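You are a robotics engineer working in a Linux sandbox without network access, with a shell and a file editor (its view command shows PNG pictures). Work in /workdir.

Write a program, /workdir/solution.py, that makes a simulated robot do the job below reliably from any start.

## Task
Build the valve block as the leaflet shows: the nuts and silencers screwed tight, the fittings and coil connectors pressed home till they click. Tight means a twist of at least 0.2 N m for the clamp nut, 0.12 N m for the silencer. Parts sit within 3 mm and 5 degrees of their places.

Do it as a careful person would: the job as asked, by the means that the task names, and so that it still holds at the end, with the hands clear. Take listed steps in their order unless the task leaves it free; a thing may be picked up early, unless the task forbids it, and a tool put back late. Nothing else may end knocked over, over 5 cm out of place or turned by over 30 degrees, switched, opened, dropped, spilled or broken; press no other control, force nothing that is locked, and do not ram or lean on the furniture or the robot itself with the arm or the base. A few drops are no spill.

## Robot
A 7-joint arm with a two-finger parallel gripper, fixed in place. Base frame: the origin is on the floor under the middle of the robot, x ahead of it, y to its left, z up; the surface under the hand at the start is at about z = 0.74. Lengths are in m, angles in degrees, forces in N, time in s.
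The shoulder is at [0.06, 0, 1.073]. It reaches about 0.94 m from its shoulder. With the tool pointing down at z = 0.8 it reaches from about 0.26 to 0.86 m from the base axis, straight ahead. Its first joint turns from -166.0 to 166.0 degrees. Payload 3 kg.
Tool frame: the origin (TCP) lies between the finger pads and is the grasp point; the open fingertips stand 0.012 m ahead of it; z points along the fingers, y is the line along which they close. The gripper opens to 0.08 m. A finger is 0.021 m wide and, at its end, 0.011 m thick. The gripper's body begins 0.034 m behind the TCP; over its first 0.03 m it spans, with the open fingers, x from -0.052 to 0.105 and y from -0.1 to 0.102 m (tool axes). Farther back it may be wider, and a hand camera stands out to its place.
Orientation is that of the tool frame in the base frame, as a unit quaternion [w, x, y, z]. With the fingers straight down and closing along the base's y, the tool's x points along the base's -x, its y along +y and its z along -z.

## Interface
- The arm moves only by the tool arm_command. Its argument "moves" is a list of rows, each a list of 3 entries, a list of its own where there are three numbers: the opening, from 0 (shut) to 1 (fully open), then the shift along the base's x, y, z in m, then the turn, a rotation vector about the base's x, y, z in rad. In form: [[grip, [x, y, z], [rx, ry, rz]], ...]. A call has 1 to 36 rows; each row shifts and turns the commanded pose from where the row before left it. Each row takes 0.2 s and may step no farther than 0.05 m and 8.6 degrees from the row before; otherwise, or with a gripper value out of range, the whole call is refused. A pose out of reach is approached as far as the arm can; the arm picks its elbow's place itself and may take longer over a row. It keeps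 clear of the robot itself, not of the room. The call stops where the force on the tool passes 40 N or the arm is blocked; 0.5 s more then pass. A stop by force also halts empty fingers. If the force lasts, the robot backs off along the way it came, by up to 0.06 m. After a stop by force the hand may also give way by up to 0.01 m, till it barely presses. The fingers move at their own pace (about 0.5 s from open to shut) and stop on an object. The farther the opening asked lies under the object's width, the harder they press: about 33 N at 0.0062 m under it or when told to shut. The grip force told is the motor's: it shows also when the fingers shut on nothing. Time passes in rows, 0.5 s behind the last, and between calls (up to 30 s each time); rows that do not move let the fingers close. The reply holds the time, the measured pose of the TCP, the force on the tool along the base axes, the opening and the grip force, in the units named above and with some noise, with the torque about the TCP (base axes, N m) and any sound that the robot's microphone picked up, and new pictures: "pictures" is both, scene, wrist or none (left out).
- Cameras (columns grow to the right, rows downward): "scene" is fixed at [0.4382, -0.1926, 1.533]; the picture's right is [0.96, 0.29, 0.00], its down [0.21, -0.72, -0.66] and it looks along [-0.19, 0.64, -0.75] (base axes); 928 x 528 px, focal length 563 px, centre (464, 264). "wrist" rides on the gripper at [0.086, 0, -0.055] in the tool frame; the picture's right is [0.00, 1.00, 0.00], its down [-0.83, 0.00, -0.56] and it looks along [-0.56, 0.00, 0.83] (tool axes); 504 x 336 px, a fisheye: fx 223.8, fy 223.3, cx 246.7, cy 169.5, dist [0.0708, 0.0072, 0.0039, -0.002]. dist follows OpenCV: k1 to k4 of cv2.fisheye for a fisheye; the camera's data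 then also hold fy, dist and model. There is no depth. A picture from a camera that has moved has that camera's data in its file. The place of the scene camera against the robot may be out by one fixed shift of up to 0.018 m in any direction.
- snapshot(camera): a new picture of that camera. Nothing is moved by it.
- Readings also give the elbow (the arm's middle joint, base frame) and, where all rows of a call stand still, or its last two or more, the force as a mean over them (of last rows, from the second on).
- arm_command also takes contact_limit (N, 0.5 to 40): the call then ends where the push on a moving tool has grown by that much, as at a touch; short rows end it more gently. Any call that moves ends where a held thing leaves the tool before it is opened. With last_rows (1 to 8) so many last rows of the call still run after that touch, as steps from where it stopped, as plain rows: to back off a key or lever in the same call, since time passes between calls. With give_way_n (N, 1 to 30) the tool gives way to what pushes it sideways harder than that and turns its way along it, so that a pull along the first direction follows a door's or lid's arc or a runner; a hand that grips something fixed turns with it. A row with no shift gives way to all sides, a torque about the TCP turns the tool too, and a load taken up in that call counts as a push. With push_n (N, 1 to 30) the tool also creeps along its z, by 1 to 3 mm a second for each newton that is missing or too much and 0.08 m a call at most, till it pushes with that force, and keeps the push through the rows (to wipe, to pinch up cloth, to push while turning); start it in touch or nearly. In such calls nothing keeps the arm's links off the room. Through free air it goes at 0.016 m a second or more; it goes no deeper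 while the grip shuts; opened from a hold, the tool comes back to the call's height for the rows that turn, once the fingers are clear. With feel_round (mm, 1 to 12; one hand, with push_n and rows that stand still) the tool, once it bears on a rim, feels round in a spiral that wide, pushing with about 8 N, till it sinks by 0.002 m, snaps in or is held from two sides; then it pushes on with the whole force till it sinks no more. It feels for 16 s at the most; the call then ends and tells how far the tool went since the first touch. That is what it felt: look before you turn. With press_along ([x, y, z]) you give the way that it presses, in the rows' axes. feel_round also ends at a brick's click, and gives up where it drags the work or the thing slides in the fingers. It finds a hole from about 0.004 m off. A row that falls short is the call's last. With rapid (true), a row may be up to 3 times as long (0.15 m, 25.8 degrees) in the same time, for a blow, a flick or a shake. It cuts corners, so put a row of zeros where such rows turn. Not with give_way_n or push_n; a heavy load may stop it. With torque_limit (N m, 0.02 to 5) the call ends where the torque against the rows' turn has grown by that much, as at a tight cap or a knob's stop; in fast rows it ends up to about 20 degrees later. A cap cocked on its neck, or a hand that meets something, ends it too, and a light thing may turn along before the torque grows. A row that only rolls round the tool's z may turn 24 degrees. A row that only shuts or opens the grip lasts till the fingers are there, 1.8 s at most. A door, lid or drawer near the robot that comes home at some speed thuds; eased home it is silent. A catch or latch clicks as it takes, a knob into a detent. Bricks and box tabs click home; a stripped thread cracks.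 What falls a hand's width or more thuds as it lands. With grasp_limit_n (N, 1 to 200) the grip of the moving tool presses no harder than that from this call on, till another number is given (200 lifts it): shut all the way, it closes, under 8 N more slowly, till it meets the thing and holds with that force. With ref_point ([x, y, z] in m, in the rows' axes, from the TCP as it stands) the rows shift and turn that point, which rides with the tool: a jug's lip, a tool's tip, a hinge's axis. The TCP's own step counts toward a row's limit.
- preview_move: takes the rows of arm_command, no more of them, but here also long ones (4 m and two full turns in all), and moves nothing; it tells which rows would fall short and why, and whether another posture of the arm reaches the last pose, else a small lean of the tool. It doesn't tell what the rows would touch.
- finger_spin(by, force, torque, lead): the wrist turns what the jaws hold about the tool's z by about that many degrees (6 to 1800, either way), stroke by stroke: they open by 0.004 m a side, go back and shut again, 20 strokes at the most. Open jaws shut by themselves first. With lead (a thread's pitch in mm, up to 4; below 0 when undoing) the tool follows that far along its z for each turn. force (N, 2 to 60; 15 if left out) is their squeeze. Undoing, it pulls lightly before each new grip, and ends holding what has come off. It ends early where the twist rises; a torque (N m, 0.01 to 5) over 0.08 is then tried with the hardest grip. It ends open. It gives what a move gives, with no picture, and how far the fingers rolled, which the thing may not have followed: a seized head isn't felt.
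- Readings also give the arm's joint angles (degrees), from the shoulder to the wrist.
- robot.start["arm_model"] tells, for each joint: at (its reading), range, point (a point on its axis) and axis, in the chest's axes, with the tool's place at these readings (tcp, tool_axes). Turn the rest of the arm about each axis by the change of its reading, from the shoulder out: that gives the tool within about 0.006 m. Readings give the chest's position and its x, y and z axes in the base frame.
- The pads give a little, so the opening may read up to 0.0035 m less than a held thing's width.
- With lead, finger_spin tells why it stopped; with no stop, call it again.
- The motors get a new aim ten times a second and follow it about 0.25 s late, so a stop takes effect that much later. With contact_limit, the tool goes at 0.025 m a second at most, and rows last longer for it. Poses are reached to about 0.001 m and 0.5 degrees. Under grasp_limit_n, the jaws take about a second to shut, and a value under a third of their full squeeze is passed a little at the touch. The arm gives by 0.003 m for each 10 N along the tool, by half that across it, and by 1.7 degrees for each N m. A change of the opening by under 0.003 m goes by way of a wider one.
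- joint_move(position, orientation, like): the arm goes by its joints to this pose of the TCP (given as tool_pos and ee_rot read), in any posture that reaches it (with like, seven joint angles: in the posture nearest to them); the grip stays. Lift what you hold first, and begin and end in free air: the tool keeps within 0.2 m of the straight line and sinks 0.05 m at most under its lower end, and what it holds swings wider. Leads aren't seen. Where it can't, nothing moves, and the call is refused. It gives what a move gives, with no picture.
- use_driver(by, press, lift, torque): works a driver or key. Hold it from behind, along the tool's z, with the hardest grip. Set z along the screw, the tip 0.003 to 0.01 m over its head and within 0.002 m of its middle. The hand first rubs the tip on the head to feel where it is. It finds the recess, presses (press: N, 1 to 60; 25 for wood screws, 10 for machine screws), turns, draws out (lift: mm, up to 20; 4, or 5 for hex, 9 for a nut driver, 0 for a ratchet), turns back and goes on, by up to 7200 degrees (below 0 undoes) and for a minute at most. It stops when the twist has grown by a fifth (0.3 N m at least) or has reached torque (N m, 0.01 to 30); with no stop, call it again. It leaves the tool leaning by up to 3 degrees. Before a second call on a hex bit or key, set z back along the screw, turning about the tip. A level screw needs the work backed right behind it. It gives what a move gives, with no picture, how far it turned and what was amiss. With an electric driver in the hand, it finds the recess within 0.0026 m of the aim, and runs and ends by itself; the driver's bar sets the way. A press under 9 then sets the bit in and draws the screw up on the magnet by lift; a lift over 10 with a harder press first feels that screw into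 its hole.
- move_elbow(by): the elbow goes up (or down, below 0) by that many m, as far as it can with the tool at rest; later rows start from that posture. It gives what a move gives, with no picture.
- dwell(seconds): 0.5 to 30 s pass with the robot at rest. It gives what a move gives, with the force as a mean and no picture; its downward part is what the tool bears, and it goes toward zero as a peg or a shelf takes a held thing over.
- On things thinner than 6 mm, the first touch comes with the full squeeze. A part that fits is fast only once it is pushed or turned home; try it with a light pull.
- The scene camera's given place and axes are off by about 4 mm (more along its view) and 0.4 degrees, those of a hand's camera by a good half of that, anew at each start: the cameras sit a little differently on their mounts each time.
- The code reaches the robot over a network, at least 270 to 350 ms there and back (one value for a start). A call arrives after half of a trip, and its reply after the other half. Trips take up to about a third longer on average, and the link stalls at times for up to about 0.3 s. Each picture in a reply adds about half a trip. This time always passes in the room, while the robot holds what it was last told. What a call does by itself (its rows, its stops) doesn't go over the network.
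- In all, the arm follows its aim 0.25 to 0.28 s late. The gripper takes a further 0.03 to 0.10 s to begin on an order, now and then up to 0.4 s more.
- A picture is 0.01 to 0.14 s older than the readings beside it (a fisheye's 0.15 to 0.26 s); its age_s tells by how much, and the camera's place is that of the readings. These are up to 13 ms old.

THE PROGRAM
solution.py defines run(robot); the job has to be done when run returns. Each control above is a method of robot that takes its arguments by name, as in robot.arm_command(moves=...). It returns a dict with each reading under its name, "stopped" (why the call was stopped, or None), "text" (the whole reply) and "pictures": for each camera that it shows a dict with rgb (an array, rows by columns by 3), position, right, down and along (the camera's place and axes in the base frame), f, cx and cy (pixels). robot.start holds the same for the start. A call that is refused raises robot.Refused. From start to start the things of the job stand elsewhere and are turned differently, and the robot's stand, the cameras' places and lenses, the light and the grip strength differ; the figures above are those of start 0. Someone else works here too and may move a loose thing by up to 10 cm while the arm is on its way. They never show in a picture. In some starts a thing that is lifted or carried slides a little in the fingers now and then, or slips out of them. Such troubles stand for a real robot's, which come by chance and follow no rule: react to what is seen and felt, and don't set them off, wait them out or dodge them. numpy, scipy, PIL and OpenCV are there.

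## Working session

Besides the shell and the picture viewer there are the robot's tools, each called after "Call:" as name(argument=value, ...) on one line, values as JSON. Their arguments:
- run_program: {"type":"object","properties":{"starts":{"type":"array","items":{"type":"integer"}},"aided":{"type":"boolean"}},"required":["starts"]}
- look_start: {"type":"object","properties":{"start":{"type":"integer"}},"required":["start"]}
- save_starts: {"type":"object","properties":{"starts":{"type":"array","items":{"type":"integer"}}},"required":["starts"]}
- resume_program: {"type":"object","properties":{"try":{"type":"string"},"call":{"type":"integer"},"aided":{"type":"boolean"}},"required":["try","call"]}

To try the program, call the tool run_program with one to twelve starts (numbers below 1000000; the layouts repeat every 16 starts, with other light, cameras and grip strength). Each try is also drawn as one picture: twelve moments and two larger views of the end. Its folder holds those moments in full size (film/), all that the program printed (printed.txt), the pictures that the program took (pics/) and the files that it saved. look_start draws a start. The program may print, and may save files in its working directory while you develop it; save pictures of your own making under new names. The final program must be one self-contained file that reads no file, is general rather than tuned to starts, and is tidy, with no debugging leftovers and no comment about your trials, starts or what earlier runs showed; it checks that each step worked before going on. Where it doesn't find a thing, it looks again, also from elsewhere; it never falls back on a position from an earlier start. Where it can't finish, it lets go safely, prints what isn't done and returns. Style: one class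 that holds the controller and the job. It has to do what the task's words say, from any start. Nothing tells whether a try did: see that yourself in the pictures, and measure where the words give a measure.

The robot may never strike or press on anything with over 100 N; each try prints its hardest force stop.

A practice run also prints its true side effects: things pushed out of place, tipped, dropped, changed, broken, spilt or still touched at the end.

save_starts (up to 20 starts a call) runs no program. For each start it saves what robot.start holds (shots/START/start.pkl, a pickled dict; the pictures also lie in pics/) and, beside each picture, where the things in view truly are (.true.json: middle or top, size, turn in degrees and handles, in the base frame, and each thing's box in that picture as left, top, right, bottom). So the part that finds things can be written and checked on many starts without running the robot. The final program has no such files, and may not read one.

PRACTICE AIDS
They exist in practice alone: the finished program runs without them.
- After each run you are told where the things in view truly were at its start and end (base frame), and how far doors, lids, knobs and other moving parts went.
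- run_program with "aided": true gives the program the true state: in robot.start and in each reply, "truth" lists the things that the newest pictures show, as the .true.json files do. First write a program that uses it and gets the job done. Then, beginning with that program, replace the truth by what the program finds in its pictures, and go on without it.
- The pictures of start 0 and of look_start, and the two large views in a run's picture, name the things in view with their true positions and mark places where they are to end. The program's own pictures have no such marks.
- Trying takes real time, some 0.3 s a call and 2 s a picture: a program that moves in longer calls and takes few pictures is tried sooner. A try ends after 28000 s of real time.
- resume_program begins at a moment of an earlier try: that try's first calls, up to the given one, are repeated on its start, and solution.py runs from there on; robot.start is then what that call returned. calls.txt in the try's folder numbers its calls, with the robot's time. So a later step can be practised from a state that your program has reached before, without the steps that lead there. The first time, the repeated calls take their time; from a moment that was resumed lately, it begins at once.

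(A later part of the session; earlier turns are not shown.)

```bash
cd /workdir; cat src/h_job.py
```

```text
class ValveBlockJob:
    """The controller and the job. A RuntimeError stands for a mishap, after which the table is looked over anew."""

    def __init__(self, robot):
        self.robot, self.now = robot, robot.start
        self.aim, self.opening = self.tool, 1000 * self.now['width']
        self.arm = make_arm(robot.start)
        self.chance = np.random.default_rng(0)
        self.mount, self.table, self.voids = np.eye(4), None, []
        self.held, self.grasp, self.first_grasp = None, None, None
        self.width, self.clicked = 0.0, False
        self.seats, self.step = make_seats(), 1
        kinds = make_handlings()
        self.things = [Record(name=name, shape=shape, kind=kinds.get(name), pose=None, seat=None, failures=[])
                       for name, shape in make_shapes().items()
                       for _ in range(max(1, sum(seat.name == name for seat in self.seats)))]
        self.leaflet, self.manifold, self.holder = self.things[:3]

    # Moving

    @property
    def tool(self):
        return tool_pose(self.now)

    @property
    def joints(self):
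        return np.array(self.now['joint angles'])

    def call(self, control, **arguments):
        """Works a control and returns why it stopped, if it did."""
        try:
            self.now = getattr(self.robot, control)(**arguments)
        except self.robot.Refused as refusal:
            raise RuntimeError(f'{control} was refused: {refusal}') from refusal
        heard = str(self.now.get('heard'))
        self.clicked = (self.clicked or 'snap' in heard or 'click' in heard) and 'pop' not in heard
        if self.held and 1000 * self.now['width'] < self.width - 6:
            part, self.held, self.aim = self.held, None, self.tool
            raise RuntimeError(f'the {part.name} slipped out of the fingers')
        return self.now['stopped']

    def glide(self, goal, speed=120.0, turning=40.0, least_rows=1, **limits):
        """Moves the tool along a straight line and returns whether one of the given limits stopped it."""
        way, swing = goal[:3, 3] - self.aim[:3, 3], spin(self.aim, goal)
        rows = max(least_rows, int(np.ceil(max(length(way) / speed, length(swing) / turning) / 0.2)))
        row = [min(self.opening / 80, 1.0), (way / rows / 1000).tolist(), np.radians(swing / rows).tolist()]
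        for first in range(0, rows, 36):
            stopped = self.call('arm_command', moves=[row] * min(36, rows - first), **limits)
            if stopped:
                break
        lag = self.tool[:3, 3] - goal[:3, 3]
        if 'push_n' in limits:
            self.aim = self.tool if stopped else shift(z=lag[2] - GIVE * self.now['force'][2]) @ goal
        elif stopped and 'contact_limit' in limits:
            share = 1 + way @ lag / (way @ way + 1e-6)
            self.aim = stepped(self.aim, share * way, np.clip(share, 0, 1) * swing)
        elif stopped or length(lag) > 15:
            self.aim = self.tool
            raise RuntimeError(stopped or 'the arm fell short')
        else:
            self.aim = goal
        return bool(stopped)

    def creep(self, goal, speed=25.0, force=4.0):
        """Moves the tool gently where nothing should be in the way."""
        if self.glide(goal, speed, contact_limit=force) and length(self.aim[:3, 3] - goal[:3, 3]) > 2:
            raise RuntimeError('the hand met something')

    def grip(self, opening):
        self.opening = opening
        self.glide(self.aim)

    def swing(self, goal, joints):
        position = (goal[:3, 3] + TABLE_HEIGHT * Z) / 1000
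        orientation = np.roll(Rotation.from_matrix(goal[:3, :3]).as_quat(), 1)
        stopped = self.call('joint_move', position=position.tolist(), orientation=orientation.tolist(),
                            like=joints.tolist())
        self.aim = self.tool if stopped else goal
        if stopped:
            raise RuntimeError(stopped)

    def go(self, goal, above=0.0, opening=None):
        """Takes the hand up, across and down to a height above a goal, clear of all that is known."""
        if self.held:
            points = np.r_[releasing_hand(self.width), apply(inv(self.grasp), self.held.shape.edges.points)]
        else:
            points = hand_points(round(self.opening), round(self.opening))
        ground, stop = self.ground(), shift(z=above) @ goal
        joints, costs = postures(self.arm, ground, goal[None])
        if costs[0] == np.inf:
            raise RuntimeError('a goal is out of reach')
        tools, joints = plan_route(self.arm, ground, np.array([self.aim, goal]), np.r_[[self.joints], joints],
                                   max(self.aim[2, 3], stop[2, 3]), points, apply(self.table.pose, 100 * Y))
        if tools[0, 2, 3] > self.aim[2, 3] + 1:
            self.glide(tools[0])
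        for tool, posture in zip(tools[1:], joints[1:]):
            self.swing(tool, posture)
        if opening not in (None, self.opening) or self.aim[2, 3] > stop[2, 3] + 1:
            self.opening = self.opening if opening is None else opening
            self.glide(stop, 80)

    def feel(self):
        """The mean upward force on the tool."""
        self.call('dwell', seconds=1)
        return self.now['force'][2]

    def push(self, force, **feeling):
        """Presses down till the force is borne or a click is heard."""
        for _ in range(4):
            stopped = self.glide(self.aim, least_rows=6, push_n=force, press_along=[0, 0, -1], **feeling)
            if stopped or self.clicked or self.now['force'][2] > 0.6 * force:
                return

    def roll(self, degrees, way=np.zeros(3), pace=23, **limits):
        """Rolls the tool about its own axis, by the pace in each row, and returns how far it got."""
        rows, before, swing = int(abs(degrees) // pace) + 1, self.tool, self.aim[:3, 2] * degrees
        row = [self.opening / 80, (way / rows / 1000).tolist(), np.radians(swing / rows).tolist()]
        if self.call('arm_command', moves=[row] * rows, **limits):
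            self.aim = self.tool
            if not limits:
                raise RuntimeError(self.now['stopped'])
            return (spin(self.tool, before)[2] + 10) % 360 - 10
        self.aim = stepped(self.aim, way, swing)
        if 'push_n' in limits:
            self.aim[2, 3] = self.tool[2, 3] - GIVE * limits['push_n']
        return degrees

    def ease_off(self):
        if self.now['force'][2] > 2:
            self.glide(shift(z=GIVE * self.now['force'][2]) @ self.aim, 10)

    def let_go(self):
        """Takes the push off, opens the fingers a little and draws them up clear."""
        self.held = None
        self.ease_off()
        self.grip(self.width + RELEASE_GAP)
        self.glide(shift(z=25) @ self.aim, 30)

    # Knowing where things are

    def scenery(self, *left_out):
        """Solids and pose of each thing whose place is known."""
        for thing in self.things:
            if thing.seat:
                thing.pose = self.manifold.pose @ thing.seat.place
        if self.held:
            self.held.pose = self.tool @ inv(self.grasp)
        return [(thing.shape.solids, thing.pose) for thing in self.things
                if thing.pose is not None and not any(thing is other for other in left_out)]

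    def ground(self, *left_out, step=0):
        """The map of what the hand must keep clear of, with the seats up to a step of the leaflet filled."""
        solids = {thing.name: thing.shape.solids for thing in self.things}
        coming = [(solids[seat.name], self.manifold.pose @ seat.place) for seat in self.seats
                  if seat.step <= step and not seat.part]
        fixed = [(self.table.walls, self.table.pose), (self.arm.column, np.eye(4))]
        if self.leaflet.pose is not None:
            fixed.append((self.leaflet.shape.solids, self.leaflet.pose @ shift(y=-8)))
        return make_ground(self.table, fixed + self.scenery(self.held, *left_out) + coming)

    def loose_parts(self):
        return [thing for thing in self.things if thing.kind and not thing.seat and thing.pose is not None]

    def expect(self, views, *left_out):
        for view in views:
            expect(view, [(self.table.solids, self.table.pose)] + self.scenery(*left_out))

    def look(self):
        view = make_view(self.robot.snapshot(camera='wrist')['pictures']['wrist'], self.mount)
        view.masks = [(hand_solids(round(1000 * self.now['width']))[:5], self.tool)]
        self.expect([view])
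        read_colours(view, view.expected == SHADE['table'])
        return view

    def look_from(self, tools):
        """Views from those of the tool poses that can be reached."""
        ground, hand = self.ground(), hand_points(80, 80)
        costs = rate(self.arm, ground, np.array([tools]), [hand])[0]
        views = []
        for tool in np.array(tools)[costs < 10]:
            self.go(tool)
            views.append(self.look())
        return views

    def look_at(self, point, distance, last_view, *left_out):
        """A view of a point from a side where nothing hides it, and well away from the last view."""
        tools = down(*point, np.arange(0, 360, 20), [[0], [20], [40]]).reshape(-1, 4, 4) @ shift(z=-distance)
        eyes = apply(tools, apply(inv(self.tool), last_view.pose[:3, 3]))
        costs = rate(self.arm, self.ground(), tools[None], [hand_points(80, 80)])[0]
        costs += length(spin(self.aim, tools)) / 40 + 20 * (1 - length(eyes - last_view.pose[:3, 3]) / 110).clip(0)
        for solids, pose in self.scenery(*left_out):
            costs += 10 * ~in_sight(solids, apply(inv(pose), point + 0 * eyes), apply(inv(pose), eyes))
        return self.look_from([tools[costs.argmin()]])

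    def refit(self, thing, views, reach=1.5):
        """Corrects a thing's place on the table, and returns whether the views bear it out."""
        self.expect(views, thing)
        spread = slides(thing.shape, reach) * [1, 1, 0, 0, 0, 1]
        match = settle(thing.shape, thing.pose[None], views, spread, self.chance)
        if match.quality > thing.shape.doubt and match.seen > 0.15:
            thing.pose = untwisted(thing.shape, match.pose, thing.pose)
            return True
        return False

    def refit_manifold(self, view):
        """Follows the manifold as it creeps, by its own edges and those of the parts that are done."""
        done = [seat for seat in self.seats if seat.done]
        solids = self.manifold.shape.solids + [solid(body.colour, apply(seat.place, body.corners))
                                               for seat in done for body in seat.part.shape.solids]
        block = Record(solids=solids, edges=edge_points(solids, 3), middle=self.manifold.shape.middle)
        for reach in 0, 3:
            if reach and not self.refit(self.manifold, [view], reach):
                raise RuntimeError('the manifold is not where it was')
            self.expect([view], self.manifold, *(seat.part for seat in done))
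            self.manifold.pose, _, share = align(block, self.manifold.pose, [view], (1.5, 1.5, 0, 0, 0, 0.6),
                                                 spans=(6, 4, 3, 2, 1.5))
            if share > 0.52:
                return

    def refit_held(self, view, trusted=True):
        """Corrects the grasp by how the held part is seen: much as it was taken, or slid between the fingers."""
        part, taken = self.held, self.tool @ inv(self.first_grasp)
        self.expect([view], part)
        snug, slid = (settle(part.shape, taken[None], [view], np.array(spread), self.chance, self.tool)
                      for spread in ((0.4, 0.2, 1.5, 0.2, 0.5, 0.2), (2, 0.3, 4, 0.5, 7, 0.5)))
        has_slid = slid.quality > max((1.2 if trusted else 1) * snug.quality, part.shape.doubt)
        self.grasp = inv(untwisted(part.shape, (slid if has_slid else snug).pose, taken)) @ self.tool
        if has_slid:
            self.first_grasp = self.grasp

    def find(self, thing, views):
        """Searches the views for a thing, on the table or lying loose in a seat, and enters it in them."""
        matches = search(thing.shape, views, self.table, self.scenery(thing) + self.voids, self.chance)
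        matches += [self.in_seat(thing.shape, seat, views, thing.kind.rest)
                    for seat in self.open_seats(thing) if seat.step <= self.step]
        matches = [match for match in matches if match.quality > thing.shape.doubt and match.seen > 0.3]
        if matches:
            thing.pose = max(matches, key=lambda match: match.merit).pose
            for view in views:
                paint(view, thing.shape.solids, thing.pose)

    def find_manifold(self, views):
        """Searches the views for the manifold, whatever is seated on it."""
        block = self.manifold, *(seat.part for seat in self.seats)
        self.expect(views, *block)
        matches = search(self.manifold.shape, views, self.table, self.scenery(*block), self.chance)
        best = max(matches, key=lambda match: match.merit, default=None)
        if best and best.quality > 0.7 * self.manifold.shape.doubt:
            self.manifold.pose = best.pose

    def overview(self, spread=0.0):
        """Views of the whole table; with a spread, from places and directions that differ at random."""
        places = [(0, 115, 90), (-0.24, 115, 90), (-0.21, 245, 115), (0.28, 245, 70), (0.24, 115, 90)]
        places = places + spread * self.chance.uniform(-1, 1, (5, 3)) * (0.17, 70, 60)
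        return self.look_from([self.table.pose @ down(x * self.table.width, y, 215, yaw) for x, y, yaw in places])

    def corner_views(self, last_view):
        corners = np.array(list(product((-0.38, 0.38), (0.12, 0.72), [20]))) * (self.table.width, self.table.depth, 1)
        return [view for corner in apply(self.table.pose, corners) for view in self.look_at(corner, 170, last_view)]

    def survey(self, views):
        """Finds everything afresh, and looks again from elsewhere while something is missing."""
        for attempt in range(3):
            if attempt:
                views = views[-5:] + (self.corner_views(views[-1]) if attempt == 1 else self.overview(1.0))
            moved = not self.refit(self.manifold, views)
            for thing in self.things[2:]:
                if not thing.seat and thing is not self.held:
                    thing.pose = None
            if moved:
                self.find_manifold(views)
            self.expect(views)
            for thing in self.things:
                if thing.pose is None:
                    self.find(thing, views)
            self.voids = []
            if all(thing.pose is not None for thing in self.things):
                return

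    def come_over_table(self):
        """Finds the table in the scene camera's picture and brings the arm over it with the elbow on top."""
        view = make_view(self.robot.snapshot(camera='scene')['pictures']['scene'])
        self.table = find_table([view], [pale_blue(view)], self.arm.pivots[0])
        goal = apply(self.table.pose, np.array([0, 115, 280]))
        for _ in range(6):
< truncated lines 288-389 >
...open_seats(part)[0].step == self.step]
        if not due:
            raise RuntimeError('a part is missing')
        for cap in 12, np.inf:
            best = min((self.plan(part, cap=cap) for part in due), key=lambda plan: plan.cost)
            if best.cost < np.inf:
                return best
        for part, other in product(due, self.loose_parts()):
            near = length(apply(part.pose, part.shape.corners) - other.pose[:3, 3]).min() < 130
            if near and other is not part and self.plan(part, other).cost < np.inf:
                plan = self.plan(other)
                if plan.cost < np.inf:
                    return plan
        raise RuntimeError(f'no way to take hold of the {due[0].name}')

    # Handling parts

    def take(self, part, grasp):
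        self.held, self.grasp, self.first_grasp = part, grasp, grasp

    def pick(self, plan):
        """Takes a part as planned, aiming by a last picture."""
        part = plan.part
        self.go(plan.start @ plan.approach, 30, plan.opening)
        part.pose = plan.start
        if not self.refit(part, [self.look()]) or length(part.pose[:3, 3] - plan.start[:3, 3]) > 6:
            raise RuntimeError(f'the {part.name} is not where it was')
        goal, self.width = part.pose @ plan.approach, plan.width
        part.failures.append(goal)
        self.glide(shift(z=24) @ goal, 25)
        self.creep(goal)
        self.grip(0)
        if not -4.5 < 1000 * self.now['width'] - plan.width < (2 if plan.square else 9):
            self.grip(plan.opening)
            raise RuntimeError(f'the fingers did not close squarely on the {part.name}')
        error = inv(goal) @ self.tool
        self.take(part, plan.grasp @ shift(error[0, 3], 0, error[2, 3]))
        if self.glide(shift(z=12) @ self.aim, 25, contact_limit=10):
            for seat in self.open_seats(part):
                if length((self.manifold.pose @ seat.place - part.pose)[:3, 3]) < 3 + part.kind.rest:
                    return self.leave_in(seat)
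            self.let_go()
            raise RuntimeError(f'the {part.name} is caught')
        part.failures.pop()

    def choose_place(self):
        """Where the held part is let go, how high above that the hand is sure to be clear, and how it then lies."""
        part, ground = self.held, self.ground()
        releases, ends, extras = self.parking_places(part, ground)
        later, hand = self.ground(step=self.open_seats(part)[0].step - 1), releasing_hand(self.width)
        options = []
        for spare, penalty in (0, 0), (2, 14), (6, 30), (15, 60):
            costs = rate(self.arm, ground, (shift(z=spare) @ releases @ self.grasp)[None], [hand], extras + penalty)[0]
            for index in np.argsort(costs)[:10]:
                if costs[index] < min(options, default=(np.inf,))[0] - 6:
                    seating = min(self.plan_seating(part, ends[index], later, 30).cost, 30)
                    options.append((costs[index] + seating, spare, index))
        if not options:
            raise RuntimeError(f'no place to set the {part.name} down')
        _, spare, index = min(options)
        return releases[index], spare, ends[index]

    def park(self):
        """Sets the held part down at an open place from which it can be taken well."""
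        part = self.held
        release, spare, end = self.choose_place()
        in_holder = apply(end, part.shape.corners)[:, 2].min() > 1
        self.go(shift(z=spare) @ release @ self.grasp, 25)
        view, before = self.look(), self.holder.pose
        if in_holder and self.refit(self.holder, [view], 3):
            release, end = self.holder.pose @ inv(before) @ [release, end]
        self.refit_held(view)
        target = shift(z=spare) @ release @ self.grasp
        if not self.glide(shift(z=12) @ target, 25, contact_limit=3):
            self.glide(shift(z=-3) @ target, 8, contact_limit=2)
        if in_holder and self.tool[2, 3] > target[2, 3] + 2.5:
            self.push(3, feel_round=3)
        if part.shape.slopes and end[2, 2] < 0.5:
            self.topple()
        self.let_go()
        part.pose = end

    def topple(self):
        """Tips the held bar from its edge onto its face with one finger, which rises as the bar does."""
        self.held = None
        self.ease_off()
        self.grip(self.width + 20)
        self.glide(set_on(12, self.aim, hand_points(30, 30)) @ shift(y=9), 15)
        for along, up in (4, 3.2), (7, 2), (-3, 20):
            self.glide(shift(z=up) @ self.aim @ shift(y=along), 12)

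    def holds_fast(self):
        """Tries what is between the fingers with a light pull."""
        before = self.aim
        self.glide(shift(z=GIVE * self.feel() + 1.8) @ self.aim, 5)
        fast = self.feel() < -2.5
        self.glide(before, 5)
        return fast

    def press_home(self, target):
        """Lowers the held part into its seat and presses it; returns whether it went in."""
        kind, self.clicked = self.held.kind, False
        sunk = target[2, 3] + kind.rest + min(4, (kind.entry - kind.rest) / 2)
        if not self.glide(shift(z=kind.entry + 3) @ target, 15, contact_limit=4):
            self.glide(shift(z=-3) @ target, 10, contact_limit=4)
        self.push(kind.push)
        if self.tool[2, 3] > sunk and not self.clicked:
            self.push(kind.push, feel_round=3)
            self.push(kind.push)
        if self.tool[2, 3] < sunk and kind.clicks and not self.clicked:
            self.push(1.8 * kind.push)
            return self.clicked or self.holds_fast()
        return self.clicked or self.tool[2, 3] < sunk

    def leave_in(self, seat):
        """Lets go of the held part in a seat and looks whether it stays there."""
        part = self.held
        seat.part, seat.done, part.seat = part, not part.kind.thread, seat
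        self.let_go()
        if seat.done:
            self.check_seated([seat], [self.look()])

    def insert(self):
        """Carries the held part to a seat and presses it in."""
        part, poses = self.held, self.seat_poses(self.held)
        costs = rate(self.arm, self.ground(), (poses @ self.grasp)[None], [releasing_hand(self.width)])[0]
        if costs.min() == np.inf:
            return self.park()
        seat = self.open_seats(part)[costs.argmin() // len(part.kind.twins)]
        place = inv(self.manifold.pose) @ poses[costs.argmin()]
        self.go(self.manifold.pose @ place @ self.grasp, max(95 - place[2, 3], 35))
        for attempt in range(4):
            view = self.look()
            self.refit_manifold(view)
            self.refit_held(view, trusted=attempt < 2)
            target = self.manifold.pose @ place @ self.grasp
            if attempt and self.press_home(target):
                return self.leave_in(seat)
            clear = shift(z=part.kind.entry + 14) @ target
            self.ease_off()
            if not attempt:
                self.glide(clear, 40, 20)
            elif self.glide(raised(self.aim, clear[2, 3]), 20, contact_limit=10):
                return self.leave_in(seat)
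        self.park()
        raise RuntimeError(f'the {part.name} does not go in')

    def in_seat(self, shape, seat, views, slack):
        """How well the views show a part in a seat, or raised by up to some slack."""
        poses = shift(z=np.linspace(0, slack, 3)) @ self.manifold.pose @ seat.place
        return settle(shape, poses, views, np.r_[0.5, 0.5, 0.7, 0, 0, 0.5], self.chance)

    def vacate(self, seat):
        seat.part.seat = None
        seat.part, seat.done = None, False

    def check_seated(self, seats, views):
        """Frees a seat whose part is not seen in it."""
        for seat in seats:
            part = seat.part
            self.expect(views, part)
            match = self.in_seat(part.shape, seat, views, 0 if seat.done else part.kind.rest)
            if match.seen > 0.45 and match.quality < 0.45 * part.shape.doubt:
                self.vacate(seat)
                raise RuntimeError(f'the {seat.name} is not in its seat')

    def screwing_arc(self, seat, width):
        """The tool pose from which the hand can roll farthest round a seat, and how far that is."""
        over = self.manifold.pose @ seat.place @ down(0, 0, seat.part.kind.thread.height, 0)
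        ground, tools = self.ground(seat.part), over @ turn(Z, [0, 120, 240])
        joints, costs = postures(self.arm, ground, tools)
        off_middle = joints[costs.argmin(), 6] - self.arm.limits[6].mean()
        tools = tools[costs.argmin()] @ turn(Z, np.arange(-140, 141, 4) - off_middle)
        ends = np.flatnonzero(np.diff(np.r_[0, room(ground, tools, releasing_hand(width)) > 1, 0])).reshape(-1, 2)
        if not len(ends):
            raise RuntimeError(f'no room to turn the {seat.name}')
        first, beyond = max(ends, key=np.ptp)
        spare = max(beyond - first - 60, 0) // 2
        return tools[first + spare], 4 * (beyond - first - 1 - 2 * spare)

    def tighten(self, thread, arc, twists):
        """Turns on in small steps, noting the twist after each, while it is there but not yet enough."""
        rolled = 0
        while rolled + STEP < arc and not is_tight(thread, twists):
            yielding = (0.12 * np.multiply(self.now['force'], (1, 1, 2))).clip(-0.6, 0.6)
            rolled += self.roll(STEP, yielding, pace=3)
            twists.append(self.now['torque'][2])
            if len(twists) > 4 and max(twists[-5:]) < 0.075:
                twists.clear()
                break
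        return rolled

    def stroke(self, thread, span, twists):
        """One turn of the hand: briskly while the part runs freely, in steps once it has seated."""
        rolled = 0
        for _ in range(4):
            if not twists and rolled + STEP < span:
                rolled += self.roll(span - rolled, pace=16, push_n=3, torque_limit=0.6 * thread.needed + 0.02)
            rolled += self.tighten(thread, span - rolled, twists)
        return rolled

    def unscrew(self, seat, start, span):
        """Turns a part back to the start of its thread."""
        for _ in range(int(seat.turned // span) + 2):
            self.grip(self.width + RELEASE_GAP)
            self.roll(span, start[:3, 3] - self.aim[:3, 3])
            self.grip(0)
            self.roll(-span, pace=16)
        seat.turned = 0.0

    def screw(self, seat):
        """Turns a part stroke by stroke till it is tight."""
        part, thread, self.width = seat.part, seat.part.kind.thread, seat.part.kind.widths[0]
        self.go(self.screwing_arc(seat, self.width)[0], 30, self.width + 12)
        view = self.look()
        self.refit_manifold(view)
        self.check_seated([seat], [view])
        start, span = self.screwing_arc(seat, self.width)
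        self.creep(start)
        twists, backed_off = [], False
        for _ in range(int(1.5 * thread.run / span) + 8):
            self.grip(0)
            if not -4.5 < 1000 * self.now['width'] - self.width < 2:
                self.let_go()
                raise RuntimeError(f'the fingers did not close squarely on the {seat.name}')
            rolled = self.stroke(thread, span, twists)
            seat.turned += rolled
            if is_tight(thread, twists) and (backed_off or seat.turned > 0.5 * thread.run):
                seat.done, seat.twist = True, max(twists)
                return self.let_go()
            self.grip(self.width + RELEASE_GAP)
            self.roll(-rolled, start[:3, 3] - self.aim[:3, 3])
            if is_tight(thread, twists):
                self.unscrew(seat, start, span)
                twists, backed_off = [], True
        self.grip(0)
        if self.holds_fast():
            self.let_go()
        else:
            self.vacate(seat)
            self.take(part, inv(shift(z=part.kind.rest) @ part.pose) @ self.tool)
        raise RuntimeError(f'the {seat.name} does not come tight')

    # The job

    def move(self, plan):
        """Inspects a part, plans again by what is seen, and takes it up."""
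        part = plan.part
        self.inspect(part, plan.start @ plan.approach, plan.opening)
        plan = self.plan(part)
        if plan.cost < np.inf:
            self.pick(plan)
        if self.held:
            self.insert() if plan.seats else self.park()

    def advance(self):
        """Does the next piece of work."""
        waiting = [seat for seat in self.seats if not seat.done]
        loose = [seat for seat in waiting if seat.part]
        if self.held:
            self.insert() if self.open_seats(self.held)[0].step == self.step else self.park()
        elif loose:
            self.screw(loose[0])
        elif waiting[0].step != self.step:
            self.step = waiting[0].step
            for part in self.loose_parts():
                if self.will_be_shut_in(part):
                    plan = self.plan(part)
                    if plan.cost < np.inf:
                        self.move(plan)
        else:
            self.move(self.choose())

    def reorient(self):
        """Looks the table over, from scratch as long as the work has not begun."""
        if self.step == 1:
            self.come_over_table()
            self.get_bearings()
        else:
            self.glide(shift(z=20) @ self.aim, 30)
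            self.survey(self.overview(0.3))

    def build(self):
        """Works till all is done, or till many moves and mishaps in a row have brought no headway."""
        most_done, patience, lost = 0, PATIENCE, True
        while most_done < len(self.seats) and patience > 0:
            try:
                if lost:
                    self.reorient()
                lost, patience = False, patience - 1
                self.advance()
            except RuntimeError as mishap:
                print(f'Setback: {mishap}.')
                lost, patience = True, patience - 3
            done = sum(seat.done for seat in self.seats)
            if done > most_done:
                most_done, patience = done, PATIENCE

    def put_down(self):
        """Sets the held part down at an open place or, failing that, right below."""
        try:
            self.park()
        except RuntimeError:
            if self.held:
                self.glide(shift(z=-self.aim[2, 3]) @ self.aim, 25, contact_limit=3)
                self.let_go()

    def finish(self):
        """Builds the block, leaves the hand empty and clear, and tells what is not done."""
        self.build()
        try:
            if self.held:
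                self.put_down()
            self.glide(raised(self.aim, 180))
        except RuntimeError as mishap:
            print(f'While drawing back: {mishap}.')
        faults = [f'{seat.name} not fitted' for seat in self.seats if not seat.done]
        faults += [f'{seat.name} not tight' for seat in self.seats
                   if seat.done and seat.twist and seat.twist < seat.part.kind.thread.needed]
        print('Not done: ' + ', '.join(faults) + '.' if faults else 'The valve block is built.')


def run(robot):
    ValveBlockJob(robot).finish()
```

```bash
cd /workdir; sed -n 280,395p src/h_job.py
```

```text
                return

    def come_over_table(self):
        """Finds the table in the scene camera's picture and brings the arm over it with the elbow on top."""
        view = make_view(self.robot.snapshot(camera='scene')['pictures']['scene'])
        self.table = find_table([view], [pale_blue(view)], self.arm.pivots[0])
        goal = apply(self.table.pose, np.array([0, 115, 280]))
        for _ in range(6):
            roll = 0 if abs(self.joints[2]) < 60 else self.arm.limits[6].mean() - self.joints[6]
            try:
                self.glide(shift(*goal - self.aim[:3, 3]) @ self.aim @ turn(Z, np.clip(roll, -60, 60)))
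            except RuntimeError:
                self.aim = self.tool
            if length(goal - self.aim[:3, 3]) < 20 and abs(self.joints[2]) < 60:
                return
            self.call('move_elbow', by=0.3)
        raise RuntimeError('the arm does not come over the table')

    def get_bearings(self):
        """Finds the manifold, calibrates the hand's camera on it, then measures the table and finds the parts."""
        self.mount, self.manifold.pose = np.eye(4), None
        for attempt in range(4):
            views = self.overview(min(attempt, 1))
            self.leaflet.pose = None
            self.expect(views)
            self.find(self.leaflet, views)
            self.find(self.manifold, views)
            if self.manifold.pose is not None:
                break
        else:
            raise RuntimeError('the manifold is not in sight')
        x, y = self.manifold.pose[:2, 3] - self.arm.pivots[0, :2]
        frame = shift(*self.manifold.pose[:3, 3]) @ turn(Z, np.degrees(np.arctan2(y, x)))
        close = self.look_from([frame @ down(*place) for place in (
            (0, -30, 120, -85), (30, 0, 120, 0), (60, 0, 130, 0, -25), (-30, 0, 130, 0, 25), (0, 30, 120, 85))])
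        self.expect(views + close, self.manifold)
        self.manifold.pose, self.mount, share = align(
            self.manifold.shape, self.manifold.pose, views + close, (10, 10, 0, 0, 0, 2),
            spans=(12, 8, 6, 4, 3, 2, 1.5, 1.5), mount=(4, 4, 4, 0.5, 0.5, 0.5))
        if share < 0.5:
            raise RuntimeError('the views of the manifold do not agree')
        for view in views:
            view.pose = view.given @ self.mount
        masks = [(view.fit[SHADE['table']].reshape(view.rim.shape) > 0.6) & (view.depth > 150) for view in views]
        self.table = find_table(views, masks, self.arm.pivots[0])
        self.refit(self.leaflet, views, 5)
        self.survey(views)

    def inspect(self, part, tool, opening):
        """Looks closely at how a part lies."""
        self.go(tool, max(100 - tool[2, 3], 60), opening)
        views = [self.look()]
        self.expect(views, part)
        match = identify(part.shape, part.pose, views, self.chance)
        if not stands(match.pose) or not stands(part.pose):
            for _ in range(2):
                views += self.look_at(apply(part.pose, part.shape.middle), 100, views[-1], part)
            self.expect(views, part)
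            match = identify(part.shape, part.pose, views, self.chance)
        if match.quality < part.shape.doubt or match.seen < 0.4:
            self.voids.append((part.shape.solids, part.pose))
            raise RuntimeError(f'the {part.name} is not where it was')
        part.pose = match.pose

    # Choosing what to do

    def open_seats(self, part):
        return [seat for seat in self.seats if seat.name == part.name and not seat.part]

    def seat_poses(self, part):
        places = np.array([seat.place for seat in self.open_seats(part)])
        return (self.manifold.pose @ places[:, None] @ part.kind.twins).reshape(-1, 4, 4)

    def parking_places(self, part, ground):
        """Poses to let a part go at, the poses it then takes, and their costs."""
        places = list(table_places(self.arm, ground, self.table, part))
        if not part.kind.steady and self.holder.pose is not None:
            places += holder_places(ground, self.holder, part)
        return map(np.array, zip(*places))

    def plan_seating(self, part, pose, ground, cap=np.inf):
        plan = plan_move(self.arm, ground, part, pose, self.seat_poses(part), lean=part.kind.lean, cap=cap)
        plan.seats = plan.cost < np.inf and plan.square
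        return plan

    def plan_parking(self, part, ground, cap):
        releases, _, costs = self.parking_places(part, ground)
        plan = plan_move(self.arm, ground, part, part.pose, releases, costs + 12, cap=cap)
        plan.seats = False
        return plan

    def plan(self, part, *left_out, cap=np.inf):
        """How to take a part: straight to its seat if it is due and that goes well, else to an open place."""
        ground, due = self.ground(part, *left_out), self.open_seats(part)[0].step == self.step
        seating = self.plan_seating(part, part.pose, ground, cap if due else 0)
        if seating.cost < 22:
            return seating
        return min(seating, self.plan_parking(part, ground, min(seating.cost, cap)), key=lambda plan: plan.cost)

    def will_be_shut_in(self, part):
        """Whether the parts of the present step, once seated, would hinder the hand at a later one."""
        if self.open_seats(part)[0].step <= self.step or length(part.pose[:2, 3] - self.manifold.pose[:2, 3]) > 260:
            return False
        now, later = (self.ground(*self.loose_parts(), step=step) for step in (0, self.step))
        cost = plan_move(self.arm, now, part, part.pose).cost
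        return cost < np.inf and plan_move(self.arm, later, part, part.pose, cap=cost + 7).cost == np.inf

    def choose(self):
        """The part to move next: the easiest that is due, or else a neighbour that is in the way of one."""
        due = [part for part in self.loose_parts() if self.open_seats(part)[0].step == self.step]
        if not due:
            raise RuntimeError('a part is missing')
        for cap in 12, np.inf:
            best = min((self.plan(part, cap=cap) for part in due), key=lambda plan: plan.cost)
            if best.cost < np.inf:
                return best
```

```bash
cd /workdir; cat dev/build.sh; ls dev; cat dev/tail.py 2>/dev/null; cat dev/short.sh; cat dev/view.py; cat dev/p3.py
```

```text
cd /workdir; cat src/[a-h]_*.py > dev/final.py
if [ "$1" = final ]; then cp dev/final.py solution.py; else cat dev/final.py dev/tail.py $1 > solution.py; fi
ab.sh
base.py
build.sh
calib.pkl
cam.py
core.py
data.py
e1.py
e2.py
e3.py
e4.py
e5.py
ed.py
final.py
fit0.py
layouts.pkl
layouts.py
lib.py
old_solution.py
p1.py
p2.py
p3.py
probe1.py
probe2.py
px.npy
r1.py
sheet.py
short.sh
t1.py
t2.py
t3.py
t4.py
t5.py
t6.py
t7.py
t8.py
t9.py
tail.py
u1.py
u2.py
u3.py
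u4.py
u5.py
v1.py
v2.py
v3.py
v4.py
v5.py
v6.py
v7.py
view.py
w0.pkl
w1.pkl
w1.py
worlds.pkl
x0.pkl
x1.pkl


# ---- development logging (not part of the final program) ----
import pickle as _pickle, time as _time, traceback as _traceback, sys as _sys
_Job = ValveBlockJob; _T0 = _time.time()
def _f(v, n=1): return '[' + ' '.join(f'{x:.{n}f}' for x in np.ravel(v)) + ']'
class ValveBlockJob(_Job):
    depth, count = 0, 0
    def say(s, *a):
        if not hasattr(s, 'out'): s.out = open('log.txt', 'a')
        print(' ' * s.depth + ' '.join(map(str, a)), file=s.out, flush=True)
    def rel(s, P):
        M = s.manifold.pose if s.manifold.pose is not None else np.eye(4)
        P = inv(M) @ P
        return _f(P[:3, 3]) + f' lean {np.degrees(np.arccos(np.clip(abs(P[2,2]),0,1))):.0f}{"v" if P[2,2] < 0 else "^"} yaw {np.degrees(np.arctan2(P[1,1], P[0,1])) - 90:.1f}'
    def call(s, control, **a):
        if s.now['t'] > 2300 or _time.time() - _T0 > 75 * 60: raise KeyError('watchdog')
        try: return super().call(control, **a)
        finally:
            s.count += 1; n = s.now
            m = a.get('moves'); mv = f'{len(m)}x {_f(np.sum([r[1] for r in m], 0) * 1000)} r{np.degrees(length(np.sum([r[2] for r in m], 0))):.0f} g{m[0][0] * 80:.0f}' if m else ''
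            lim = ' '.join(f'{k[:5]}={v}' for k, v in a.items() if k not in ('moves', 'position', 'orientation', 'like', 'press_along'))
            extra = ' | '.join(l[:150] for l in n['text'].split('\n') if not l.startswith(('t:', 'tool_pos', 'force', 'torque', 'width', 'grasp_f', 'chest', 'elbow', 'pictures', 'joints allow', 'stops so', 'joint angles', 'ee_rot', 'stopped')))
            s.say(f'#{s.count} {n["t"]:.0f}s {control[:5]} {mv} {lim} -> {s.rel(s.tool)} F{_f(n["force"])} Tz{n["torque"][2]:.2f} w{n["width"] * 1000:.1f} g{n["grasp_force"]:.0f}', 'STOP ' + str(n['stopped'])[:45] if n['stopped'] else '', extra.replace("the force on the tool changed by as much as was asked; the commanded pose now lies on the row's line, as far along as the tool got", 'TOUCH'))
    def state(s):
        return dict(count=s.count, mount=s.mount, tool=s.tool, aim=s.aim, width=s.now['width'], q=s.now['joint angles'], step=s.step,
                    table=s.table and vars(s.table), held=s.held and [t is s.held for t in s.things].index(True), grasp=s.grasp,
                    things=[(t.name, t.pose, t.seat and [k is t.seat for k in s.seats].index(True)) for t in s.things], done=[k.done for k in s.seats])
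    def look(s):
        s.count += 1; view = super().look(); view.count = s.count
        with open('looks.pkl', 'ab') as f: _pickle.dump(s.state(), f)
        s.say(f'#{s.count} look'); return view
    def come_over_table(s):
        s.count += 1
        _pickle.dump({k: v for k, v in s.robot.start.items() if k != 'pictures'}, open('start.pkl', 'wb'))
        return super().come_over_table()
def _describe(s, x):
    if isinstance(x, Record) and hasattr(x, 'shape'): return x.name + (' ' + s.rel(x.pose) if x.pose is not None else '')
    if isinstance(x, Record) and hasattr(x, 'cost'):
        return f'plan {x.part.name} cost {x.cost:.1f} seats {x.seats}' + (f' w{x.width:.0f}/{x.opening:.0f} at {s.rel(x.start @ x.approach)}' if x.cost < np.inf else '')
    if isinstance(x, Record) and hasattr(x, 'place'): return f'seat {x.name} {x.place[0, 3]:.0f}'
    if isinstance(x, tuple) and len(x) == 3: return f'release {s.rel(x[0])} spare {x[1]} end {s.rel(x[2])}'
    if isinstance(x, (bool, np.bool_, float, str)): return f'{x:.3f}' if isinstance(x, float) else str(x)
    return ''
def _wrap(name):
    def method(s, *a, **k):
        s.say(f'>{name}', *(_describe(s, x) for x in a)); s.depth += 1; t0 = _time.process_time(); r = None
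        try:
            r = getattr(_Job, name)(s, *a, **k); return r
        except RuntimeError as e:
            if not hasattr(e, 'told'): e.told = True; s.say('MISHAP', e)
            raise
        finally:
            s.depth -= 1
            if name == 'survey':
                for t in s.things: s.say('   ', _describe(s, t), '' if t.pose is None else _f(apply(t.pose, t.shape.middle) + 740 * Z, 0))
            if name in ('refit_held', 'pick') and s.held: s.say('  grasp', _f(inv(s.grasp)[:3, 3]), _f(inv(s.grasp)[:3, 2], 3))
            if name in _TOLD or r is not None: s.say(f'<{name}', _describe(s, r), *(_describe(s, x) for x in a[:1] if name in _TOLD), f'cpu {_time.process_time() - t0:.1f}')
    setattr(ValveBlockJob, name, method)
_TOLD = ('inspect', 'refit', 'survey', 'get_bearings', 'move')
for _n in 'get_bearings survey inspect refit refit_manifold refit_held plan choose pick park holds_fast press_home insert check_seated screw unscrew leave_in vacate move let_go topple check_block choose_place corner_views'.split():
    if hasattr(_Job, _n): _wrap(_n)
_settle = settle
def settle(shape, poses, views, *a, **k):
    m = _settle(shape, poses, views, *a, **k)
    who = _sys._getframe(1)
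    while who.f_code.co_name.startswith('<'): who = who.f_back
    if who.f_code.co_name != 'identify': _job.say(f'  settle q{m.quality:.2f} seen{m.seen:.2f} moved {_f(m.pose[:3, 3] - poses[0][:3, 3])} {_f(spin(poses[0], m.pose))}')
    return m
_identify = identify
def identify(shape, near, views, chance):
    m = _identify(shape, near, views, chance); _job.say(f'  identify q{m.quality:.2f} seen{m.seen:.2f}', _job.rel(m.pose)); return m
def run(robot):
    global _job
    _job = ValveBlockJob(robot)
    try: _job.finish()
    except Exception: _job.say(_traceback.format_exc()); print(_traceback.format_exc()[-600:])
    print('twists', [round(k.twist, 2) for k in _job.seats if k.twist], f'real {_time.time() - _T0:.0f}')
    print(f't {_job.now["t"]:.0f} calls {_job.count} cpu {_time.process_time():.0f}')
sed -E 's/ lean ([0-9]+)[v^] yaw/ l\1 y/g; s/stopped in row/row/; s/: the torque grew.*/ TQ/; s/: the force on the tool.*/ TOUCH/; s/ +mean force: / mF/; s/\[0.0 0.0 0.0\] //; s/0.13999999999999999/.14/; s/arm_c //' | cut -c1-${1:-170}
import sys,pickle,json; sys.path.insert(0,'/workdir/dev')
from final import *
import final, os
_p='/tmp/shapes.pkl'
if os.path.exists(_p) and os.path.getmtime(_p)>os.path.getmtime('/workdir/src/b_models.py'): SH=pickle.load(open(_p,'rb'))
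else: SH=make_shapes(); pickle.dump(SH,open(_p,'wb'))
final.make_shapes=lambda:SH
def looks(run):
    out={}
    with open(f'/workdir/runs/{run}/looks.pkl','rb') as f:
        while True:
            try: s=pickle.load(f); out[s['count']]=s
            except EOFError: return out
def picture(run,k):
    d=f'/workdir/runs/{run}/pics/'; f=sorted((x for x in os.listdir(d) if x.endswith('wrist.json')),key=lambda x:int(x.split('_')[0]))[k+1]
    p=json.load(open(d+f)); p['rgb']=cv2.imread(d+f[:-4]+'png')[...,::-1]; return p
class Replay(ValveBlockJob):
    def __init__(s,run):
        s.run,s.looks=run,looks(run)
        super().__init__(Record(start=pickle.load(open(f'/workdir/runs/{run}/start.pkl','rb')),snapshot=lambda camera:{'pictures':{'wrist':picture(run,list(s.looks).index(s.n))}}))
    tool=property(lambda s:s.st['tool'] if hasattr(s,'st') else tool_pose(s.now))
    def at(s,n):
        s.n=n; st=s.st=s.looks[n]; s.mount,s.aim,s.step,s.grasp=st['mount'],st['aim'],st['step'],st['grasp']; s.table=Record(**st['table'])
        s.now=dict(s.now,width=st['width'],**{'joint angles':st['q']}); s.opening=s.width=1000*st['width']
        for k,d in zip(s.seats,st['done']): k.done,k.part=d,None
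        for t,(name,P,k) in zip(s.things,st['things']):
            t.pose=P; t.seat=None if k is None else s.seats[k]
            if t.seat: t.seat.part=t
        s.held=None if st['held'] is None else s.things[st['held']]
        return s.look()
    def draw(s,view,things=None,scale=2):
        im=cv2.resize(np.uint8(view.image[...,::-1].clip(0,255)),None,fx=scale,fy=scale,interpolation=cv2.INTER_CUBIC); s.expect([view])
        for t in things or s.things:
            if t.pose is None: continue
            L=inv(view.pose)@t.pose; P=apply(L,t.shape.edges.points); px=project(view,P)
            ok=edges_in_sight(t.shape.solids,t.shape.edges,inv(L)[:3,3])&(length(P)<view.depth.ravel()[pixel_index(view,px)]+2)
            for p in px[ok]: cv2.circle(im,(int((p.real+.5)*scale),int((p.imag+.5)*scale)),0,(255,0,255),-1)
        cv2.putText(im,f'{s.run} #{s.n}',(60,20),0,.6,(0,255,255),2); return im
def sheet(ims,cols,name='/workdir/pics/s.png'):
    ims=list(ims)
    while len(ims)%cols: ims.append(ims[0]*0)
    cv2.imwrite(name,np.vstack([np.hstack(ims[k:k+cols]) for k in range(0,len(ims),cols)]))
if __name__=='__main__':
    j=Replay(sys.argv[1]); ns=[int(a) for a in sys.argv[2:]]; sc=2 if len(ns)<2 else 1.5
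    sheet([j.draw(j.at(max(k for k in j.looks if k<=n)),scale=sc) for n in ns],min(2,len(ns)))
import sys; sys.argv=['','[]']
from p1 import *
def world(n):
    j=Sim(Record(start=pickle.load(open(f'../shots/{n}/start.pkl','rb')))); j.table,th=W[n]; j.log=[]; j.worst=[]
    for nm,P,q in th: [t for t in j.things if t.name==nm and t.pose is None][0].pose=P
    return j,{t.name:t for t in j.things}
if __name__=='__main__':
    j,T=world(6); print('6 rest in bar frame',(inv(T['clamp bar'].pose)@T['rest'].pose)[:2].round(2))
    j,T=world(8); b=T['blanking block']; print('8 blank in table frame',(inv(j.table.pose)@b.pose)[:2].round(2),j.table.width,'leaflet',(inv(j.table.pose)@T['leaflet'].pose)[:2].round(2), 'shoulder',apply(inv(j.table.pose),j.arm.pivots[0]).round())
    g=j.ground(b); hp=hand_points(22,38)
    for skew in -30,-15,0,15,30:
      for flip in 0,180:
        tools=b.pose@down(0,0,16,90+flip+skew,np.arange(-60,61,10))@shift(0,0,-7)
        q,c=postures(j.arm,g,tools)
        print(skew,flip,' '.join(f'{r}/{d:.0f}/{x:.0f}' for r,d,x in zip(room(g,tools,hp),length(tools[:,:3,3]-200*tools[:,:3,2]-j.arm.pivots[0]),c)))
    j,T=world(9); g=j.ground()
    for z in 53,85:
        tools=j.manifold.pose@down(121.3,-29.4,z,np.arange(0,360,30)); q,c=postures(j.arm,g,tools); print(np.c_[q,c].round())
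```

```bash
cd /workdir; ls runs | tail -14; cd runs; for s in 179 184 182 170 187 172; do echo "== $s"; cat 023_start$s/printed.txt | head -20; done; cat ../dev/p2.py
```

```text
021_start173
022_start9
023_start160
023_start165
023_start170
023_start172
023_start174
023_start179
023_start181
023_start182
023_start183
023_start184
023_start185
023_start187
== 179
Setback: the arm fell short.
Setback: the fitting does not go in.
Setback: no way to take hold of the connector.
Setback: no way to take hold of the connector.
Setback: no way to take hold of the connector.
Setback: no way to take hold of the connector.
Setback: no way to take hold of the connector.
Setback: no way to take hold of the connector.
Setback: no way to take hold of the connector.
Not done: connector not fitted.
twists [0.23, 0.19, 0.36, 0.34] real 2219
t 1693 calls 799 cpu 306
== 184
Setback: the silencer is not where it was.
Setback: joint_move was refused: it found no way there; nothing moved.
Setback: no way to take hold of the blanking block.
The valve block is built.
twists [0.2, 0.2, 0.34, 0.34] real 2073
t 1404 calls 676 cpu 269
== 182
Setback: the connector slipped out of the fingers.
Setback: stopped in row 1: the held thing left the tool; the commanded pose is now the measured one.
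Setback: the connector does not go in.
The valve block is built.
twists [0.22, 0.21, 0.4, 0.41] real 2089
t 1446 calls 713 cpu 234
== 170
Setback: the hand met something.
The valve block is built.
twists [0.28, 0.26, 0.44, 0.33] real 1937
t 1309 calls 634 cpu 230
== 187
Setback: the blanking block is not where it was.
The valve block is built.
twists [0.17, 0.18, 0.29, 0.29] real 2376
t 1914 calls 946 cpu 335
== 172
Setback: the fitting slipped out of the fingers.
Setback: stopped in row 1: the held thing left the tool; the commanded pose is now the measured one.
The valve block is built.
twists [0.22, 0.22, 0.35, 0.32] real 1779
t 1202 calls 614 cpu 186
import sys; n=int(sys.argv[1]); name=sys.argv[2]; sys.argv=['','[]']
from p1 import *
j=Sim(Record(start=pickle.load(open(f'../shots/{n}/start.pkl','rb')))); j.table,th=W[n]
for nm,P,q in th: [t for t in j.things if t.name==nm and t.pose is None][0].pose=P
print('shoulder',j.where(shift(*j.arm.pivots[0])))
for part in [t for t in j.things if t.name==name]:
    g=j.ground(part); k=part.kind; c=plan_move(j.arm,g,part,part.pose).cost
    print(name,j.where(part.pose),'tilt',part.pose[2,2].round(2),'cost',c)
    if c<12: continue
    print('  near',[(t.name,j.where(t.pose)) for t in j.things if length(t.pose[:3,3]-part.pose[:3,3])<170 and t is not part])
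    for label,g in (('all',g),('fixed only',j.ground(*j.loose_parts()))):
        rows=[]
        for i in np.flatnonzero(k.costs<5):
            T=part.pose@k.twins@k.grasps[i]; T=T[T[:,2,2]<-.45]
            if len(T): rows+=[(i,t,r) for t,r in zip(T,room(g,T,hand_points(round(k.widths[i]),round(k.openings[i])))) if r]
        print(' ',label,len(rows),'with room; plan',plan_move(j.arm,g,part,part.pose).cost)
        if rows:
            T=np.array([r[1] for r in rows]); q,st=postures(j.arm,g,T)
            for a in np.argsort([k.costs[r[0]]+ROOM_COSTS[r[2]]+min(s,50) for r,s in zip(rows,st)])[:3]:
                i,t,r=rows[a]; print('    w',k.widths[i],k.costs[i],'lean',np.degrees(np.arccos(-t[2,2])).round(),'room',r,q[a].round(),st[a].round(1),'wrist dist',length(t[:3,3]-200*t[:3,2]-j.arm.pivots[0]).round(),fits_in_hand(part,i))
```

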